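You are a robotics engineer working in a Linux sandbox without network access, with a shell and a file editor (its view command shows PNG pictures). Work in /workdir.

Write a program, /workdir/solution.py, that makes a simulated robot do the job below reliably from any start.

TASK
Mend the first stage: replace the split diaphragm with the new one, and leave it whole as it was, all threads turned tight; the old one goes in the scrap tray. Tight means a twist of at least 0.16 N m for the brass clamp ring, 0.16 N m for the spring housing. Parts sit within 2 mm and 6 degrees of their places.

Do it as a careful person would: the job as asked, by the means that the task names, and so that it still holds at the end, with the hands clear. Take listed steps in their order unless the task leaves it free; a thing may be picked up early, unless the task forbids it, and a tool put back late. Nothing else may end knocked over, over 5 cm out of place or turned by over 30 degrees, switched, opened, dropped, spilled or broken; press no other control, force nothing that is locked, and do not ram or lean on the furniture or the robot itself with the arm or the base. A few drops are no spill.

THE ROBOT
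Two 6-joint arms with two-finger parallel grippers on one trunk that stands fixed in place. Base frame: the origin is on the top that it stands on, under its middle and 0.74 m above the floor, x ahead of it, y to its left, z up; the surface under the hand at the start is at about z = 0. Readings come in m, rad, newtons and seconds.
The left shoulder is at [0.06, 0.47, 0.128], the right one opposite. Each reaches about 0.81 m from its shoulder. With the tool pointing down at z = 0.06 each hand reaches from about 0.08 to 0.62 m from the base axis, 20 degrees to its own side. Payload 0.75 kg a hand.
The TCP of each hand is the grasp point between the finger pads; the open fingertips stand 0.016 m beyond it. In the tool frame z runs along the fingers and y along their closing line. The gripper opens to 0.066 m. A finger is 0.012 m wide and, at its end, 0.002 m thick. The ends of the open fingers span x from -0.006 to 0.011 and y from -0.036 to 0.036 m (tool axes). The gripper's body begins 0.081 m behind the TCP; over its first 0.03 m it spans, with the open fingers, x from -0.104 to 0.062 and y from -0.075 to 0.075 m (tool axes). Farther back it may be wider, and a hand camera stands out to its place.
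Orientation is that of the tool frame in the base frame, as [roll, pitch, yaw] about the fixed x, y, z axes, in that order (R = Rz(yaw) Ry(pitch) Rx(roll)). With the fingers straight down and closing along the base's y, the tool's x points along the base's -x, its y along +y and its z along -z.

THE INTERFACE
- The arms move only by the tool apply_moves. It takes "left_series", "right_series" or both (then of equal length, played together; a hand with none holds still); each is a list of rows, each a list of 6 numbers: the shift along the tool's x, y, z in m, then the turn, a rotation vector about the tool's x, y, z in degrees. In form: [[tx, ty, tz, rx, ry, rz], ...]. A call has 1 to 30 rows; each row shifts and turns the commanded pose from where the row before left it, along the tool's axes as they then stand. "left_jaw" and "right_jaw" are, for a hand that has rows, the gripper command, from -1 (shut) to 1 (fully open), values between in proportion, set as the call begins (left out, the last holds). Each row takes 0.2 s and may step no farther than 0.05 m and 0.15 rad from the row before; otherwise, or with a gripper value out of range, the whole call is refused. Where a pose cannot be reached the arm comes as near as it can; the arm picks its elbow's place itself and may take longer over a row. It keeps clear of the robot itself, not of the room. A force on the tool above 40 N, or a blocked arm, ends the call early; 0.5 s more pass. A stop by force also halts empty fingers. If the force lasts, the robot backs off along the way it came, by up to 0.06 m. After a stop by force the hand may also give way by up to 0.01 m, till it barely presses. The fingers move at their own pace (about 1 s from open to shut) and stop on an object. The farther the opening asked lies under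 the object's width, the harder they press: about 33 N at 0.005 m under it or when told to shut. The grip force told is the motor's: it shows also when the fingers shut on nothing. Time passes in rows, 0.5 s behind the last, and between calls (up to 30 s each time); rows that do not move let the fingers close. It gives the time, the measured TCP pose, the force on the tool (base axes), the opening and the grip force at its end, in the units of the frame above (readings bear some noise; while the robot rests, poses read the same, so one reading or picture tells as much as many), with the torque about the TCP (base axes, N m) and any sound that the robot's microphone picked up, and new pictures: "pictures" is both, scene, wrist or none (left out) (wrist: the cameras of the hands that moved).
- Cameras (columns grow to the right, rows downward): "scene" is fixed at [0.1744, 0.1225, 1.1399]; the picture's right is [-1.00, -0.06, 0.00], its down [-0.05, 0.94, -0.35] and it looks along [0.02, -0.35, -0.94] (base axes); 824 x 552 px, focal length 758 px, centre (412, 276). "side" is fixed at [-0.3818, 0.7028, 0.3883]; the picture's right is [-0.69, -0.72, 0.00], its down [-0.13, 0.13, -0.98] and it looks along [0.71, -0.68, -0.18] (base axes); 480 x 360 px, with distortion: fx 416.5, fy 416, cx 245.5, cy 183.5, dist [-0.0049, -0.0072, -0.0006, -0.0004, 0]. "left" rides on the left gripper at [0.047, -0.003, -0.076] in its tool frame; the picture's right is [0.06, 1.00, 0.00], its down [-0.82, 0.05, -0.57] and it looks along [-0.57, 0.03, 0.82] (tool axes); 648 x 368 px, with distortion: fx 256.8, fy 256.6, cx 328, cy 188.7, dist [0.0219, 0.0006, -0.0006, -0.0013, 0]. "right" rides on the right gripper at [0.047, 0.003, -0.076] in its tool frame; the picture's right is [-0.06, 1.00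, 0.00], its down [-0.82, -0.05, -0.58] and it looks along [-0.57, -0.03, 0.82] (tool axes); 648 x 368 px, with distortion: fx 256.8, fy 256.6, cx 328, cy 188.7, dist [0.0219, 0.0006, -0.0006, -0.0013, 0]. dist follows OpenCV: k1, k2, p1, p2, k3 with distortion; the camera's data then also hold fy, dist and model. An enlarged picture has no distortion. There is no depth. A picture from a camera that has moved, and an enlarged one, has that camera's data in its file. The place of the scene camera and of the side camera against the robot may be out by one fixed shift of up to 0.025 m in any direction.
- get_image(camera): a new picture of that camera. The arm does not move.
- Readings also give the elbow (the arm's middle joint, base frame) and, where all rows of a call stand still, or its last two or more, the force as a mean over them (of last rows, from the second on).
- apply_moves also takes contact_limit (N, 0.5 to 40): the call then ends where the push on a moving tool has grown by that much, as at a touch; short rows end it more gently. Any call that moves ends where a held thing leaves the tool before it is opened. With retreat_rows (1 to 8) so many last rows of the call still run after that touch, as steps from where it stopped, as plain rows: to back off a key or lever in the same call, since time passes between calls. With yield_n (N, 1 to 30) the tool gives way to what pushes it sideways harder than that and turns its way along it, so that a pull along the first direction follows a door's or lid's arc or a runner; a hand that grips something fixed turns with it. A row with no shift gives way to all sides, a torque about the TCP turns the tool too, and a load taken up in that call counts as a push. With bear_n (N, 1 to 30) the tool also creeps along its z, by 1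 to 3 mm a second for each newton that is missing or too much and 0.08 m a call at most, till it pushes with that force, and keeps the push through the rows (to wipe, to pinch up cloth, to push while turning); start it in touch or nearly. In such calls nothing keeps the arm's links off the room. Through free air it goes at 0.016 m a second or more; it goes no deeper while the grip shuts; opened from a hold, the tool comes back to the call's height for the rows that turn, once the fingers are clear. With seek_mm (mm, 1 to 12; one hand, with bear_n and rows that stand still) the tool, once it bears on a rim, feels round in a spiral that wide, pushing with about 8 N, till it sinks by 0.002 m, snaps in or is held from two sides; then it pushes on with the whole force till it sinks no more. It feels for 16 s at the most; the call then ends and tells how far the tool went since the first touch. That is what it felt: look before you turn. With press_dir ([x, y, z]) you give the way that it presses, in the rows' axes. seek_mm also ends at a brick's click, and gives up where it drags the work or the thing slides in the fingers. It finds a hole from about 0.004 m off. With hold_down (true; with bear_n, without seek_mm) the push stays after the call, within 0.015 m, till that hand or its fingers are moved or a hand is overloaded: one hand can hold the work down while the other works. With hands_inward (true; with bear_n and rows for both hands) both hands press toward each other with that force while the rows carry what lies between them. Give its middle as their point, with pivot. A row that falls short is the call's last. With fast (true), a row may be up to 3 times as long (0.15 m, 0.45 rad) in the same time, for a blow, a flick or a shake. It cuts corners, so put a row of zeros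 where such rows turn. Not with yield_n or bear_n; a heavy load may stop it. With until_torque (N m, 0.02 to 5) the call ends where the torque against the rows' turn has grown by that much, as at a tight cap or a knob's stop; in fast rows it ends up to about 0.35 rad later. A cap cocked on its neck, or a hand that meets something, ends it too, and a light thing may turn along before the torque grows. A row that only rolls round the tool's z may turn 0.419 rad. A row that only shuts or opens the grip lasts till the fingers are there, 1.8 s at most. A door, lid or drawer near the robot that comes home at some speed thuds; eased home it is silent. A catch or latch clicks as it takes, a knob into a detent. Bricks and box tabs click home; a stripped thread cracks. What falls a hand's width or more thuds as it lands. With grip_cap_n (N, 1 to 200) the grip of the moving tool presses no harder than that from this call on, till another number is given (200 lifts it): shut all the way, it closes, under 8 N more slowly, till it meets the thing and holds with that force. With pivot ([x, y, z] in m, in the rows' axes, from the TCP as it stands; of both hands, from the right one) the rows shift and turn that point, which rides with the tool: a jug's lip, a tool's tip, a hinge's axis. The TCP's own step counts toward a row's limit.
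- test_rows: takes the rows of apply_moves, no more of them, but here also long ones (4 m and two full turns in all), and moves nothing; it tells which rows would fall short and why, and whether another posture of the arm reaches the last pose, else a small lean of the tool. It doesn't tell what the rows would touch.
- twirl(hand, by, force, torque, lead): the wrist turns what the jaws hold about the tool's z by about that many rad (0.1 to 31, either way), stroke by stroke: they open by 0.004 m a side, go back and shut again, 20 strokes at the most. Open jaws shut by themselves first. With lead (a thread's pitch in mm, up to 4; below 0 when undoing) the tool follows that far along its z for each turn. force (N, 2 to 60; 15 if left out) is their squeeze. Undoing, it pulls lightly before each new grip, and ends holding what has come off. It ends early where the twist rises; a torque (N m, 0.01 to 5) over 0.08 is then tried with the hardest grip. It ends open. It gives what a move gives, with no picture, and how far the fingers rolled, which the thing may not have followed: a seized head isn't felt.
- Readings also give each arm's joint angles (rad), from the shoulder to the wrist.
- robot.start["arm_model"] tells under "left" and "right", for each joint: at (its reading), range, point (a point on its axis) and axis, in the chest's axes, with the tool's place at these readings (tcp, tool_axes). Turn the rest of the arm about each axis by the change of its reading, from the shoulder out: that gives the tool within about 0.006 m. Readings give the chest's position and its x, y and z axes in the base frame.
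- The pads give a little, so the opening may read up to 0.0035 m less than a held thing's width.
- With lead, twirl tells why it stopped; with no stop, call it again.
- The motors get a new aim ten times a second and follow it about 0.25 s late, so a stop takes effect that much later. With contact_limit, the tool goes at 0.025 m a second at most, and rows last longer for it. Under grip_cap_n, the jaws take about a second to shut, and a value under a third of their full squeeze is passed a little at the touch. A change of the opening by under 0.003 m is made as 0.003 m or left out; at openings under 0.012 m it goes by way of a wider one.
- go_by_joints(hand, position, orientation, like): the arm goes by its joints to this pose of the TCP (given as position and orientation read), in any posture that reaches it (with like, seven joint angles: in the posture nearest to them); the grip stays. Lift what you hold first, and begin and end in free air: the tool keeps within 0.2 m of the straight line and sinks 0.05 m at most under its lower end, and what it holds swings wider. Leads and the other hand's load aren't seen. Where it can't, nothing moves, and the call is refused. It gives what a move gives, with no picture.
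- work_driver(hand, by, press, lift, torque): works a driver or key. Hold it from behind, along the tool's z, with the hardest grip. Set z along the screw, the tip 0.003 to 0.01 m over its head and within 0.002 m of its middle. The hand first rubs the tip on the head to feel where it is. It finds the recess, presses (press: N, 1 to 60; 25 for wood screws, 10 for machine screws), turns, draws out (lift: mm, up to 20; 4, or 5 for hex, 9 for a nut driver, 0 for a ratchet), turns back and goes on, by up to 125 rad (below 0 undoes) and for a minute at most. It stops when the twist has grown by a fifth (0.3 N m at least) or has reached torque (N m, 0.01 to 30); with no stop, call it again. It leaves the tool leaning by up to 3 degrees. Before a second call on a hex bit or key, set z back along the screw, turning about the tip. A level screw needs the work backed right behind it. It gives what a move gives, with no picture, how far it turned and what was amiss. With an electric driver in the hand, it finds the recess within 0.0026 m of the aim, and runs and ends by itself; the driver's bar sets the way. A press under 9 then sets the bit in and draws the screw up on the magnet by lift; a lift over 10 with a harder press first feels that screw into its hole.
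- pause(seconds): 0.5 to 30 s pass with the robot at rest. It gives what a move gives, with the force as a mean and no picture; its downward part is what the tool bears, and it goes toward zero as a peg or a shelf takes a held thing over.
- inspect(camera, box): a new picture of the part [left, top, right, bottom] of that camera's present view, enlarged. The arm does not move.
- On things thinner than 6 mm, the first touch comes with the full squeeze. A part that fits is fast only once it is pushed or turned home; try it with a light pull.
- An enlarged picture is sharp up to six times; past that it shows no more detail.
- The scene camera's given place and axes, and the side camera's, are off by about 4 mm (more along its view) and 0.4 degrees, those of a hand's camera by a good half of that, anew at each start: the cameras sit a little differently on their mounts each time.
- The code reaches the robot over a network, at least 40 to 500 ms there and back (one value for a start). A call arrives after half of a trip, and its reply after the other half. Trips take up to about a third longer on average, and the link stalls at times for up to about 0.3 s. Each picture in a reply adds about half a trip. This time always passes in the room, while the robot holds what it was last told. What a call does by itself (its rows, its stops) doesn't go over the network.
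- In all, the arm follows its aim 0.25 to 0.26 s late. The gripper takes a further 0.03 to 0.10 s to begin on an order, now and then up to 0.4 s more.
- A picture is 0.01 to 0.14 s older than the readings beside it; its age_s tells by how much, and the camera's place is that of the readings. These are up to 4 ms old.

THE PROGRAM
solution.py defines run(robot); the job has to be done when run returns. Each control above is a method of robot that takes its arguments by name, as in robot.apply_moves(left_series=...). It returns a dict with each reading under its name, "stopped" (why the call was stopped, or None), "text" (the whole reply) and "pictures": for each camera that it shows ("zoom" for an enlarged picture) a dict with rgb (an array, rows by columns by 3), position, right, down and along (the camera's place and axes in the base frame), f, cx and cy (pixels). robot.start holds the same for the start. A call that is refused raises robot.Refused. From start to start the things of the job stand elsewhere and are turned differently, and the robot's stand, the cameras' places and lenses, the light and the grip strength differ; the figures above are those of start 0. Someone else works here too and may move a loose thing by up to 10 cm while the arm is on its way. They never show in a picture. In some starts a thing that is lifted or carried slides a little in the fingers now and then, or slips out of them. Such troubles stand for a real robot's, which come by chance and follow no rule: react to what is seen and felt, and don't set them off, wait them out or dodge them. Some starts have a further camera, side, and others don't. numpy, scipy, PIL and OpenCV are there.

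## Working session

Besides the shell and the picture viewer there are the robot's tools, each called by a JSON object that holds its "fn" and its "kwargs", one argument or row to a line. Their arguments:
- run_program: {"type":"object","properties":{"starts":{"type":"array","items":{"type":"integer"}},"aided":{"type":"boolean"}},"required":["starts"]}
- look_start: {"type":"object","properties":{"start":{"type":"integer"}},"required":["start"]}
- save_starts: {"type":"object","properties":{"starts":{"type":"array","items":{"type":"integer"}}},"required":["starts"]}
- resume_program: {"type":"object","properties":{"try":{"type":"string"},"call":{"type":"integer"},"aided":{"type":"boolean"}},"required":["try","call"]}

Start 0 reads:
time_s: 0.0
left_position: [0.3004, 0.4699, 0.3259]
left_orientation: [3.14, -0.007, 3.138]
left_contact_force: [0.3, -0.4, 0.2]
left_torque: [0.0, -0.04, 0.0]
left_gripper_width: 0.0661
left_grasp_force: 0.1
left_joint angles: [0.002, -0.335, 0.0, 1.585, -0.002, 1.901, -0.002]
left_elbow: [0.0169, 0.4701, 0.4311]
right_position: [0.2764, -0.3983, 0.3702]
right_orientation: [-3.138, -0.007, -3.142]
right_contact_force: [0.7, 0.8, -0.4]
right_torque: [0.01, -0.04, 0.01]
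right_gripper_width: 0.0661
right_grasp_force: 0.0
right_joint angles: [0.321, -0.316, 0.0, 1.408, -0.002, 2.058, 0.319]
right_elbow: [0.025, -0.482, 0.432]
chest position: [0.0001, 0.0001, 0.1279]
chest axes: [[1.0, 0.0, 0.0], [0.0, 1.0, 0.0], [0.0, 0.0, 1.0]]
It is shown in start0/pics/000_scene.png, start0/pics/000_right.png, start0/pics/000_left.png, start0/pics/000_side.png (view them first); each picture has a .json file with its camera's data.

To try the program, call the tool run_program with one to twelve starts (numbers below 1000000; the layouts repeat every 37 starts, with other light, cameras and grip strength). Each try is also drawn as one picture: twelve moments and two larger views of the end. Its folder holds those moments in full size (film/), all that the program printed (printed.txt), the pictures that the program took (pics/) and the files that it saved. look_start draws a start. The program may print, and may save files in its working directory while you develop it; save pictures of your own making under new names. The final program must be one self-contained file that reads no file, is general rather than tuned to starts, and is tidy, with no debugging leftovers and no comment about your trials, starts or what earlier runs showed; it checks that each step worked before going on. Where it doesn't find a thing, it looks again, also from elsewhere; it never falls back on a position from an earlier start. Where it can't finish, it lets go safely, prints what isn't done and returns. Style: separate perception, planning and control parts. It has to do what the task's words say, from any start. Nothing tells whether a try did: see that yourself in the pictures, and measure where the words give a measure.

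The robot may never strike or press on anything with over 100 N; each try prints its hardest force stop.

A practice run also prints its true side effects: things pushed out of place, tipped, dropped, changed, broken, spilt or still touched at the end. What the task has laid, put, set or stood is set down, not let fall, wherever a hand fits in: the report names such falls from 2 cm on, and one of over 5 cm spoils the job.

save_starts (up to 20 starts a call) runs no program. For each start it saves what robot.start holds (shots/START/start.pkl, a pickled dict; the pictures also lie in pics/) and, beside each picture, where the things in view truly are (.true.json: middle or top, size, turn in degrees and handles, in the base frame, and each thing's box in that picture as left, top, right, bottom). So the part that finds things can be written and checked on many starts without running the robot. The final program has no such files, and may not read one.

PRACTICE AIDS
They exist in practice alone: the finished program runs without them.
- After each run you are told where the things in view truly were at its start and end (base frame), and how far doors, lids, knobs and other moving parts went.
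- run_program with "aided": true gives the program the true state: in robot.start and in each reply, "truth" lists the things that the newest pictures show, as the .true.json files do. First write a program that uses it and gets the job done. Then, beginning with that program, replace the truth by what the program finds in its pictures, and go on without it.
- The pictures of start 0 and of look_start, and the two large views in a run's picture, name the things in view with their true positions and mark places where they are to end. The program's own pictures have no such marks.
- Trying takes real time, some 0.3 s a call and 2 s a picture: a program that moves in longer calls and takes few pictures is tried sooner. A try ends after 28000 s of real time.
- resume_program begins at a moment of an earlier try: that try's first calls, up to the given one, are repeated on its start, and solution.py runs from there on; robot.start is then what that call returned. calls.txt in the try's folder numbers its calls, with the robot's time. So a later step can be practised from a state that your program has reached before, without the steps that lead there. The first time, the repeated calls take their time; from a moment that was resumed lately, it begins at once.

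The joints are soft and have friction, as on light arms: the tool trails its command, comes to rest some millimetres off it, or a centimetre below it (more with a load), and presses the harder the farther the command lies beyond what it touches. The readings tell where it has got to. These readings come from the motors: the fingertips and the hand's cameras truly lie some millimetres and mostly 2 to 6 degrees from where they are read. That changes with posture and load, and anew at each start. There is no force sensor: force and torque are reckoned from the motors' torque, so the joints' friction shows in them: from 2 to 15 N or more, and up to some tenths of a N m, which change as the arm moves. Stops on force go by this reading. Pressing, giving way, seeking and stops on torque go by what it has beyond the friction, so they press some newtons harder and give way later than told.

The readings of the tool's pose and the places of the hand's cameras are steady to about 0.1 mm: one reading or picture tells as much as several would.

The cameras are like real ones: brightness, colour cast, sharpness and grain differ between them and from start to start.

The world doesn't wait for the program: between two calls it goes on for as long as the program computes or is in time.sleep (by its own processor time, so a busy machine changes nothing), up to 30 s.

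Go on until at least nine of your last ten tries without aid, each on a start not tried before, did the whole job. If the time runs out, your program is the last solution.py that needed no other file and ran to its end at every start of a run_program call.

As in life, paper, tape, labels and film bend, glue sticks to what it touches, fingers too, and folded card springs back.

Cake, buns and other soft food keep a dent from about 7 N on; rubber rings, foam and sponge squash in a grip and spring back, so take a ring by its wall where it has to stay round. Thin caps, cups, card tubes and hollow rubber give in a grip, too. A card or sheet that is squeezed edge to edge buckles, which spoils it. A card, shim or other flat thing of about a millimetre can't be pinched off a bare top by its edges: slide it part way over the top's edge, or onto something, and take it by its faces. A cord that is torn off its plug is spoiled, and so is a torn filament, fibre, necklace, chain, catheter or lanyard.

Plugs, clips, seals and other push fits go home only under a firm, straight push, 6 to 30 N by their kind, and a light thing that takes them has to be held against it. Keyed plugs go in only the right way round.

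```bash
cd /workdir; ls -laR . | head -60; for f in start0/pics/*.json; do echo $f; cat $f; echo; done; nproc; free -g; python3 -c "import cv2, scipy, numpy; print(cv2.__version__, scipy.__version__, numpy.__version__)"
```

```text
.:
total 16
drwxr-xr-x  4 agent agent 4096 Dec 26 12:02 .
drwxr-xr-x 22 root  root  4096 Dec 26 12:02 ..
drwxr-xr-x  2 agent agent 4096 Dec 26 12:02 pics
drwxr-xr-x  3 agent agent 4096 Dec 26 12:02 start0

./pics:
total 8
drwxr-xr-x 2 agent agent 4096 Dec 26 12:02 .
drwxr-xr-x 4 agent agent 4096 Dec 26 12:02 ..

./start0:
total 12
drwxr-xr-x 3 agent agent 4096 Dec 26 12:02 .
drwxr-xr-x 4 agent agent 4096 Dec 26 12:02 ..
drwxr-xr-x 2 agent agent 4096 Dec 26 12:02 pics

./start0/pics:
total 1412
drwxr-xr-x 2 agent agent   4096 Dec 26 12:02 .
drwxr-xr-x 3 agent agent   4096 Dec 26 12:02 ..
-rw-r--r-- 1 agent agent    276 Jan  1  1970 000_left.json
-rw-r--r-- 1 agent agent 327997 Jan  1  1970 000_left.png
-rw-r--r-- 1 agent agent    278 Jan  1  1970 000_right.json
-rw-r--r-- 1 agent agent 308108 Jan  1  1970 000_right.png
-rw-r--r-- 1 agent agent    199 Jan  1  1970 000_scene.json
-rw-r--r-- 1 agent agent 536621 Jan  1  1970 000_scene.png
-rw-r--r-- 1 agent agent    279 Jan  1  1970 000_side.json
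-rw-r--r-- 1 agent agent 236799 Jan  1  1970 000_side.png
start0/pics/000_left.json
{"position": [0.2534, 0.4675, 0.4024], "right": [-0.0555, 0.9985, 0.0021], "down": [0.8211, 0.0444, 0.569], "along": [0.5681, 0.0333, -0.8223], "f": 256.8, "cx": 328.0, "cy": 188.7, "fy": 256.6, "dist": [0.0219, 0.0006, -0.0006, -0.0013, 0], "model": "radial", "age_s": 0.035}
start0/pics/000_right.json
{"position": [0.23, -0.3952, 0.4466], "right": [0.0612, 0.9981, -0.0038], "down": [0.8204, -0.0482, 0.5698], "along": [0.5686, -0.0379, -0.8217], "f": 256.8, "cx": 328.0, "cy": 188.7, "fy": 256.6, "dist": [0.0219, 0.0006, -0.0006, -0.0013, 0], "model": "radial", "age_s": 0.026}
start0/pics/000_scene.json
{"position": [0.1744, 0.1225, 1.1399], "right": [-0.9984, -0.0569, 0.0], "down": [-0.0533, 0.9363, -0.3472], "along": [0.0197, -0.3466, -0.9378], "f": 758.3, "cx": 412.0, "cy": 276.0, "age_s": 0.082}
start0/pics/000_side.json
{"position": [-0.3818, 0.7028, 0.3883], "right": [-0.6935, -0.7205, 0.0], "down": [-0.1304, 0.1255, -0.9835], "along": [0.7086, -0.682, -0.181], "f": 416.5, "cx": 245.5, "cy": 183.5, "fy": 416.0, "dist": [-0.0049, -0.0072, -0.0006, -0.0004, 0], "model": "radial", "age_s": 0.058}
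2
               total        used        free      shared  buff/cache   available
Mem:               3           0           3           0           0           3
Swap:              0           0           0
4.12.0 1.16.1 2.3.5
```

View /workdir/start0/pics/000_scene.png

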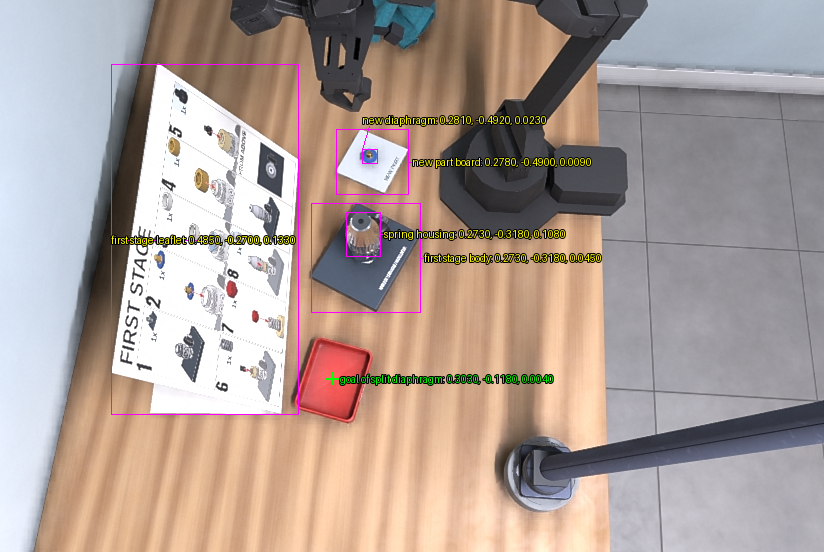

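View /workdir/start0/pics/000_right.png

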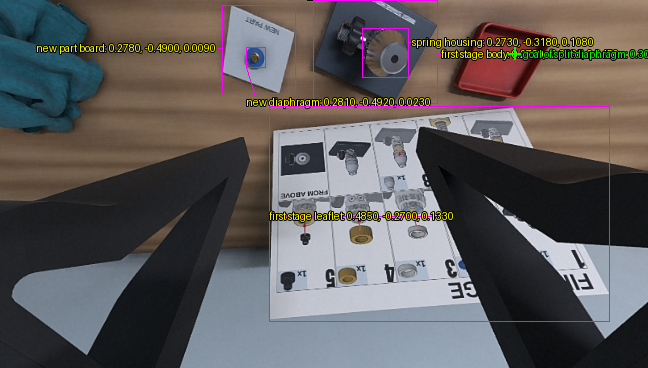

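View /workdir/start0/pics/000_left.png

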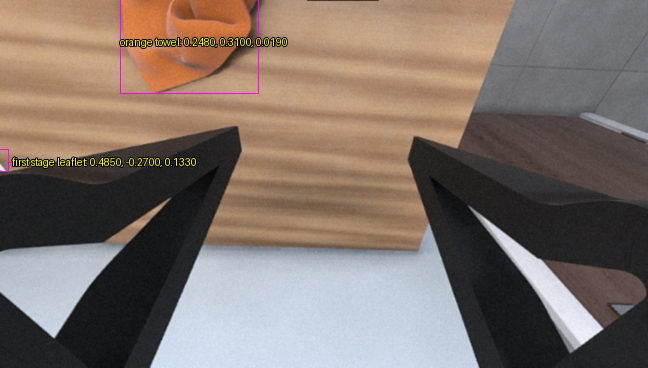

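View /workdir/start0/pics/000_side.png

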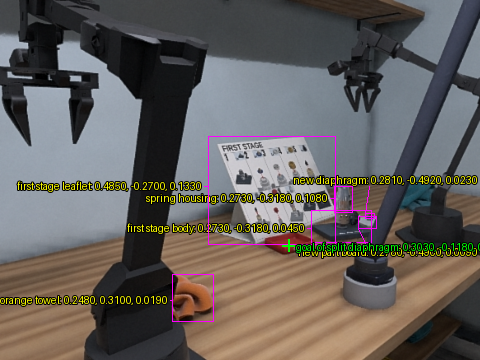

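```bash
cd /workdir; cat > solution.py <<'EOF'
import numpy as np
def run(robot):
    print(robot.start.keys())
    for k,v in robot.start.items():
        if k not in ('pictures',): print(k, v)
    robot.inspect(camera='scene', box=[100,50,310,420])
    robot.inspect(camera='scene', box=[110,200,300,420])
    robot.inspect(camera='scene', box=[130,60,300,240])
    robot.inspect(camera='scene', box=[300,190,430,320])
    robot.inspect(camera='scene', box=[325,120,420,200])
    robot.inspect(camera='side', box=[200,130,340,250])
    robot.inspect(camera='side', box=[300,170,390,250])
    r=robot.inspect(camera='right', box=[270,100,560,320])
    print(r['text'])
    robot.inspect(camera='right', box=[310,0,440,110])
    robot.inspect(camera='right', box=[215,0,305,100])
EOF
```

```text
(no output)
```

{"fn": "run_program", "kwargs": {
  "starts": [0],
  "aided": true
}}

```text
start 0: the program ran to its end; ended at 1 s after 10 calls; force stops 0; side effects: none; picture: runs/001_start0/film.png
truly, at the start (base frame, m): first stage body middle [0.273, -0.318, 0.045], turned -115.0 degrees; new diaphragm middle [0.281, -0.492, 0.023], turned -112.0 degrees; spring housing middle [0.273, -0.318, 0.108], turned -115.0 degrees; reducer scrap top [0.303, -0.118, 0.004], turned -102.0 degrees; orange towel middle [0.248, 0.31, 0.019], its own corners [[0.218, 0.262, 0.003], [0.162, 0.346, 0.003], [0.197, 0.359, 0.04], [0.371, 0.225, 0.003]], 36% lying open; first stage leaflet middle [0.485, -0.27, 0.133], turned -87.0 degrees; new part board middle [0.278, -0.49, 0.009], turned -112.0 degrees
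truly, at the end (base frame, m): first stage body middle [0.273, -0.318, 0.045], turned -115.0 degrees; new diaphragm middle [0.281, -0.492, 0.023], turned -112.0 degrees; spring housing middle [0.273, -0.318, 0.108], turned -115.0 degrees; reducer scrap top [0.303, -0.118, 0.004], turned -102.0 degrees; orange towel middle [0.248, 0.31, 0.019], its own corners [[0.218, 0.262, 0.003], [0.162, 0.346, 0.003], [0.197, 0.359, 0.04], [0.371, 0.225, 0.003]], 36% lying open; first stage leaflet middle [0.485, -0.27, 0.133], turned -87.0 degrees; new part board middle [0.278, -0.49, 0.009], turned -112.0 degrees
.492, 0.023], 'size': [0.026, 0.026, 0.013], 'yaw': -112.0, 'tilt': 0, 'foot_top_z': [0.017, 0.03]}, {'name': 'spring housing', 'centre': [0.273, -0.318, 0.108], 'size': [0.048, 0.048, 0.071], 'yaw': -115.0, 'tilt': 0, 'foot_top_z': [0.072, 0.144]}, {'name': 'reducer scrap', 'top': [0.303, -0.118, 0.004], 'size': [0.104, 0.084], 'yaw': -102.0}, {'name': 'orange towel', 'centre': [0.248, 0.31, 0.019], 'corners': [[0.162, 0.346, 0.003], [0.32, 0.213, 0.004], [0.371, 0.225, 0.003], [0.223, 0.404, 0.021]], 'top_z': 0.055, 'own_corners': [[0.218, 0.262, 0.003], [0.162, 0.346, 0.003], [0.197, 0.359, 0.04], [0.371, 0.225, 0.003]], 'lies_open': 0.36}, {'name': 'first stage leaflet', 'centre': [0.485, -0.27, 0.133], 'size': [0.42, 0.193, 0.265], 'yaw': -87.0, 'tilt': 0, 'foot_top_z': [0.0, 0.265]}, {'name': 'new part board', 'centre': [0.278, -0.49, 0.009], 'size': [0.09, 0.09, 0.017], 'yaw': -112.0, 'tilt': 0, 'foot_top_z': [0.0, 0.017]}]
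arm_model {'left': {'at': [0.00227, -0.33598, 0.0, 1.58546, -0.00157, 1.90049, -0.00192], 'range': [[-3.05433, 3.05433], [-1.81514, 1.22173], [0.0, 0.0], [0.03491, 3.10669], [-3.05433, 3.05433], [-1.8326, 2.19911], [-3.05433, 3.05433]], 'point': [[0.06, 0.47, -0.048], [0.06, 0.47, 0.0], [0.06, 0.47, 0.0], [0.0173, 0.4701, 0.3029], [0.2071, 0.4697, 0.3661], [0.302, 0.4694, 0.3976], [0.3011, 0.4696, 0.2929]], 'axis': [[0.0, 0.0, -1.0], [0.0023, 1.0, 0.0], [0.0, 0.0, 0.0], [0.0023, 1.0, 0.0], [-0.9488, 0.0022, -0.3158], [0.0018, 1.0, 0.0016], [0.0083, -0.0016, 1.0]], 'slides': [False, False, False, False, False, False, False], 'tcp': [0.3004, 0.4698, 0.1979], 'tool_axes': [[-1.0, 0.0029, 0.0075], [0.0029, 1.0, 0.0015], [-0.0075, 0.0016, -1.0]]}, 'right': {'at': [0.32079, -0.31625, 0.0, 1.40831, -0.00105, 2.05774, 0.31957], 'range': [[-3.05433, 3.05433], [-1.81514, 1.22173], [0.0, 0.0], [0.03491, 3.10669], [-3.05433, 3.05433], [-1.8326, 2.19911], [-3.05433, 3.05433]], 'point': [[0.06, -0.47, -0.048], [0.06, -0.47, 0.0], [0.06, -0.47, 0.0], [0.0252, -0.4816, 0.3037], [0.1936, -0.4256, 0.3958], [0.2779, -0.3976, 0.4419], [0.2771, -0.398, 0.3371]], 'axis': [[0.0, 0.0, 1.0], [-0.3153, 0.949, 0.0], [0.0, 0.0, 0.0], [-0.3153, 0.949, 0.0], [0.8423, 0.2799, 0.4606], [-0.3149, 0.9491, -0.0009], [-0.0076, -0.0035, -1.0]], 'slides': [False, False, False, False, False, False, False], 'tcp': [0.2764, -0.3983, 0.2421], 'tool_axes': [[-1.0, 0.0, 0.0068], [0.0, 1.0, -0.0035], [-0.0068, -0.0035, -1.0]]}}
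1.70 times; it has an f, cx and cy of its own
```

{"fn": "save_starts", "kwargs": {
  "starts": [0,1,2,3,4,5,6,7,8,9,10,11,12,13,14,15,16,17,18,19]
}}

```text
shots/0: start.pkl, pics/000_scene.true.json, pics/000_right.true.json, pics/000_left.true.json, pics/000_side.true.json
shots/1: start.pkl, pics/000_scene.true.json, pics/000_right.true.json, pics/000_left.true.json, pics/000_side.true.json
shots/2: start.pkl, pics/000_scene.true.json, pics/000_right.true.json, pics/000_left.true.json, pics/000_side.true.json
shots/3: start.pkl, pics/000_scene.true.json, pics/000_right.true.json, pics/000_left.true.json, pics/000_side.true.json
shots/4: start.pkl, pics/000_scene.true.json, pics/000_right.true.json, pics/000_left.true.json, pics/000_side.true.json
shots/5: start.pkl, pics/000_scene.true.json, pics/000_right.true.json, pics/000_left.true.json, pics/000_side.true.json
shots/6: start.pkl, pics/000_scene.true.json, pics/000_right.true.json, pics/000_left.true.json, pics/000_side.true.json
shots/7: start.pkl, pics/000_scene.true.json, pics/000_right.true.json, pics/000_left.true.json, pics/000_side.true.json
shots/8: start.pkl, pics/000_scene.true.json, pics/000_right.true.json, pics/000_left.true.json, pics/000_side.true.json
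shots/9: start.pkl, pics/000_scene.true.json, pics/000_right.true.json, pics/000_left.true.json, pics/000_side.true.json
shots/10: start.pkl, pics/000_scene.true.json, pics/000_right.true.json, pics/000_left.true.json, pics/000_side.true.json
shots/11: start.pkl, pics/000_scene.true.json, pics/000_right.true.json, pics/000_left.true.json, pics/000_side.true.json
shots/12: start.pkl, pics/000_scene.true.json, pics/000_right.true.json, pics/000_left.true.json, pics/000_side.true.json
shots/13: start.pkl, pics/000_scene.true.json, pics/000_right.true.json, pics/000_left.true.json, pics/000_side.true.json
shots/14: start.pkl, pics/000_scene.true.json, pics/000_right.true.json, pics/000_left.true.json, pics/000_side.true.json
shots/15: start.pkl, pics/000_scene.true.json, pics/000_right.true.json, pics/000_left.true.json, pics/000_side.true.json
shots/16: start.pkl, pics/000_scene.true.json, pics/000_right.true.json, pics/000_left.true.json, pics/000_side.true.json
shots/17: start.pkl, pics/000_scene.true.json, pics/000_right.true.json, pics/000_left.true.json, pics/000_side.true.json
shots/18: start.pkl, pics/000_scene.true.json, pics/000_right.true.json, pics/000_left.true.json, pics/000_side.true.json
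shots/19: start.pkl, pics/000_scene.true.json, pics/000_right.true.json, pics/000_left.true.json, pics/000_side.true.json
```

```bash
cd /workdir; ls -R runs/001_start0 | head -60; cat runs/001_start0/printed.txt | cut -c1-1500; cat runs/001_start0/calls.txt; cat shots/0/pics/000_scene.true.json
```

```text
runs/001_start0:
calls.txt
film
film.png
pics
printed.txt
solution.py

runs/001_start0/film:
00_0s.png
01_0s.png
02_0s.png
03_0s.png
04_0s.png
05_0s.png
06_1s.png
07_1s.png
08_1s.png
09_1s.png
10_1s.png
11_1s.png

runs/001_start0/pics:
000_left.json
000_left.png
000_right.json
000_right.png
000_scene.json
000_scene.png
000_side.json
000_side.png
001_zoom.json
001_zoom.png
002_zoom.json
002_zoom.png
003_zoom.json
003_zoom.png
004_zoom.json
004_zoom.png
005_zoom.json
005_zoom.png
006_zoom.json
006_zoom.png
007_zoom.json
007_zoom.png
008_zoom.json
008_zoom.png
009_zoom.json
009_zoom.png
010_zoom.json
010_zoom.png
dict_keys(['stopped', 'text', 'time_s', 'left_position', 'left_orientation', 'left_contact_force', 'left_torque', 'left_gripper_width', 'left_grasp_force', 'left_joint angles', 'left_elbow', 'right_position', 'right_orientation', 'right_contact_force', 'right_torque', 'right_gripper_width', 'right_grasp_force', 'right_joint angles', 'right_elbow', 'chest position', 'chest axes', 'truth', 'pictures', 'arm_model'])
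stopped None
text time_s: 0.0
left_position: [0.3004, 0.4699, 0.3259]
left_orientation: [3.14, -0.007, 3.138]
left_contact_force: [0.3, -0.4, 0.2]
left_torque: [0.0, -0.04, 0.0]
left_gripper_width: 0.0661
left_grasp_force: 0.1
left_joint angles: [0.002, -0.335, 0.0, 1.585, -0.002, 1.901, -0.002]
left_elbow: [0.0169, 0.4701, 0.4311]
right_position: [0.2764, -0.3983, 0.3702]
right_orientation: [-3.138, -0.007, -3.142]
right_contact_force: [0.7, 0.8, -0.4]
right_torque: [0.01, -0.04, 0.01]
right_gripper_width: 0.0661
right_grasp_force: 0.0
right_joint angles: [0.321, -0.316, 0.0, 1.408, -0.002, 2.058, 0.319]
right_elbow: [0.025, -0.482, 0.432]
chest position: [0.0001, 0.0001, 0.1279]
chest axes: [[1.0, 0.0, 0.0], [0.0, 1.0, 0.0], [0.0, 0.0, 1.0]]
time_s 0.0
left_position [0.3004, 0.4699, 0.3259]
left_orientation [3.14, -0.007, 3.138]
left_contact_force [0.3, -0.4, 0.2]
left_torque [0.0, -0.04, 0.0]
left_gripper_width 0.0661
left_grasp_force 0.1
left_joint angles [0.002, -0.335, 0.0, 1.585, -0.002, 1.901, -0.002]
left_elbow [0.0169, 0.4701, 0.4311]
right_position [0.2764, -0.3983, 0.3702]
right_orientation [-3.138, -0.007, -3.142]
right_contact_force [0.7, 0.8, -0.4]
right_torque [0.01, -0.04, 0.01]
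right_gripper_width 0.0661
right_grasp_force 0.0
right_joint angles [0.321, -0.316, 0.0, 1.408, -0.002, 2.058, 0.319]
right_elbow [0.025, -0.482, 0.432]
chest position [0.0001, 0.0001, 0.1279]
chest axes [[1.0, 0.0, 0.0], [0.0, 1.0, 0.0], [0.0, 0.0, 1.0]]
truth [{'name': 'first stage body', 'centre': [0.273, -0.318, 0.045], 'size': [0.144, 0.116, 0.09], 'yaw': -115.0, 'tilt': 0, 'foot_top_z': [0.0, 0.09]}, {'name': 'new diaphragm', 'centre': [0.281, -0.492, 0.023], 'size': [0.026, 0.026, 0.013], 'yaw': -112.0, 'tilt': 0, 'foot_top_z': [0.017, 0.03]}, {'name': 'spring housing', 'centre': [0.273, -0.318, 0.108], 'size': [0.048, 0.048, 0.071], 'yaw': -115.0, 'tilt': 0, 'foot_top_z': [0.072, 0.144]}, {'name': 'reducer scrap', 'top': [0.303, -0.118, 0.004], 'size': [0.104, 0.084], 'yaw': -102.0}, {'name': 'orange towel', 'centre': [0.248, 0.31, 0.019], 'corners': [[0.162, 0.346, 0.003], [0.32, 0.213, 0.004], [0.371, 0.225, 0.003], [0.223, 0.404, 0.021]], 'top_z': 0.055, 'own_corners': [[0.218, 0.262, 0.003], [0.162, 0.346, 0.003], [0.197, 0.359, 0.04], [0.371, 0.225, 0.003]], 'lies_open': 0.36}, {'name': 'first stage leaflet', 'centre': [0.485, -0.27, 0.133], 'size': [0.42, 0.193, 0.265], 'yaw': -87.0, 'tilt': 0, 'foot_top_z': [0.0, 0.265]}, {'name': 'new part board', 'centre': [0.278, -0.49, 0.009], 'size': [0.09, 0.09, 0.017], 'yaw': -112.0, 'tilt': 0, 'foot_top_z': [0.0, 0.017]}]
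arm_model {'left': {'at': [0.00227, -0.33598, 0.0, 1.58546, -0.00157, 1.90049, -0.00192], 'range': [[-3.05433, 3.05433], [-1.81514, 1.22173], [0.0, 0.0], [0.03491, 3.10669], [-3.05433, 3.05433], [-1.8326, 2.19911], [-3.05433, 3.05433]], 'point': [[0.06, 0.47, -0.048], [0.06, 0.47, 0.0], [0.06, 0.47, 0.0], [0.0173, 0.4701, 0.3029], [0.2071, 0.4697, 0.3661], [0.302, 0.4694, 0.3976], [0.3011, 0.4696, 0.2929]], 'axis': [[0.0, 0.0, -1.0], [0.0023, 1.0, 0.0], [0.0, 0.0, 0.0], [0.0023, 1.0, 0.0], [-0.9488, 0.0022, -0.3158], [0.0018, 1.0, 0.0016], [0.0083, -0.0016, 1.0]], 'slides': [False, False, False, False, False, False, False], 'tcp': [0.3004, 0.4698, 0.1979], 'tool_axes': [[-1.0, 0.0029, 0.0075], [0.0029, 1.0, 0.0015], [-0.0075, 0.0016, -1.0]]}, 'right': {'at': [0.32079, -0.31625, 0.0, 1.40831, -0.00105, 2.05774, 0.31957], 'range': [[-3.05433, 3.05433], [-1.81514, 1.22173], [0.0, 0.0], [0.03491, 3.10669], [-3.05433, 3.05433], [-1.8326, 2.19911], [-3.05433, 3.05433]], 'point': [[0.06, -0.47, -0.048], [0.06, -0.47, 0.0], [0.06, -0.47, 0.0], [0.0252, -0.4816, 0.3037], [0.1936, -0.4256, 0.3958], [0.2779, -0.3976, 0.4419], [0.2771, -0.398, 0.3371]], 'axis': [[0.0, 0.0, 1.0], [-0.3153, 0.949, 0.0], [0.0, 0.0, 0.0], [-0.3153, 0.949, 0.0], [0.8423, 0.2799, 0.4606], [-0.3149, 0.9491, -0.0009], [-0.0076, -0.0035, -1.0]], 'slides': [False, False, False, False, False, False, False], 'tcp': [0.2764, -0.3983, 0.2421], 'tool_axes': [[-1.0, 0.0, 0.0068], [0.0, 1.0, -0.0035], [-0.0068, -0.0035, 
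1.70 times; it has an f, cx and cy of its own
1 0.1 s inspect
2 0.2 s inspect
3 0.3 s inspect
4 0.5 s inspect
5 0.6 s inspect
6 0.7 s inspect
7 0.8 s inspect
8 0.9 s inspect
9 1.0 s inspect
10 1.1 s inspect
{"time_s": 0.0, "things": [{"name": "first stage body", "centre": [0.273, -0.318, 0.045], "size": [0.144, 0.116, 0.09], "yaw": -115.0, "tilt": 0, "foot_top_z": [0.0, 0.09], "box": [311, 203, 420, 312]}, {"name": "new diaphragm", "centre": [0.281, -0.492, 0.023], "size": [0.026, 0.026, 0.013], "yaw": -112.0, "tilt": 0, "foot_top_z": [0.017, 0.03], "box": [362, 149, 377, 163]}, {"name": "spring housing", "centre": [0.273, -0.318, 0.108], "size": [0.048, 0.048, 0.071], "yaw": -115.0, "tilt": 0, "foot_top_z": [0.072, 0.144], "box": [346, 212, 380, 256]}, {"name": "reducer scrap", "top": [0.303, -0.118, 0.004], "size": [0.104, 0.084], "yaw": -102.0}, {"name": "orange towel", "centre": [0.248, 0.31, 0.019], "corners": [[0.162, 0.346, 0.003], [0.32, 0.213, 0.004], [0.371, 0.225, 0.003], [0.223, 0.404, 0.021]], "top_z": 0.055, "own_corners": [[0.218, 0.262, 0.003], [0.162, 0.346, 0.003], [0.197, 0.359, 0.04], [0.371, 0.225, 0.003]], "lies_open": 0.36}, {"name": "first stage leaflet", "centre": [0.485, -0.27, 0.133], "size": [0.42, 0.193, 0.265], "yaw": -87.0, "tilt": 0, "foot_top_z": [0.0, 0.265], "box": [111, 64, 298, 414]}, {"name": "new part board", "centre": [0.278, -0.49, 0.009], "size": [0.09, 0.09, 0.017], "yaw": -112.0, "tilt": 0, "foot_top_z": [0.0, 0.017], "box": [336, 129, 408, 194]}]}
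```

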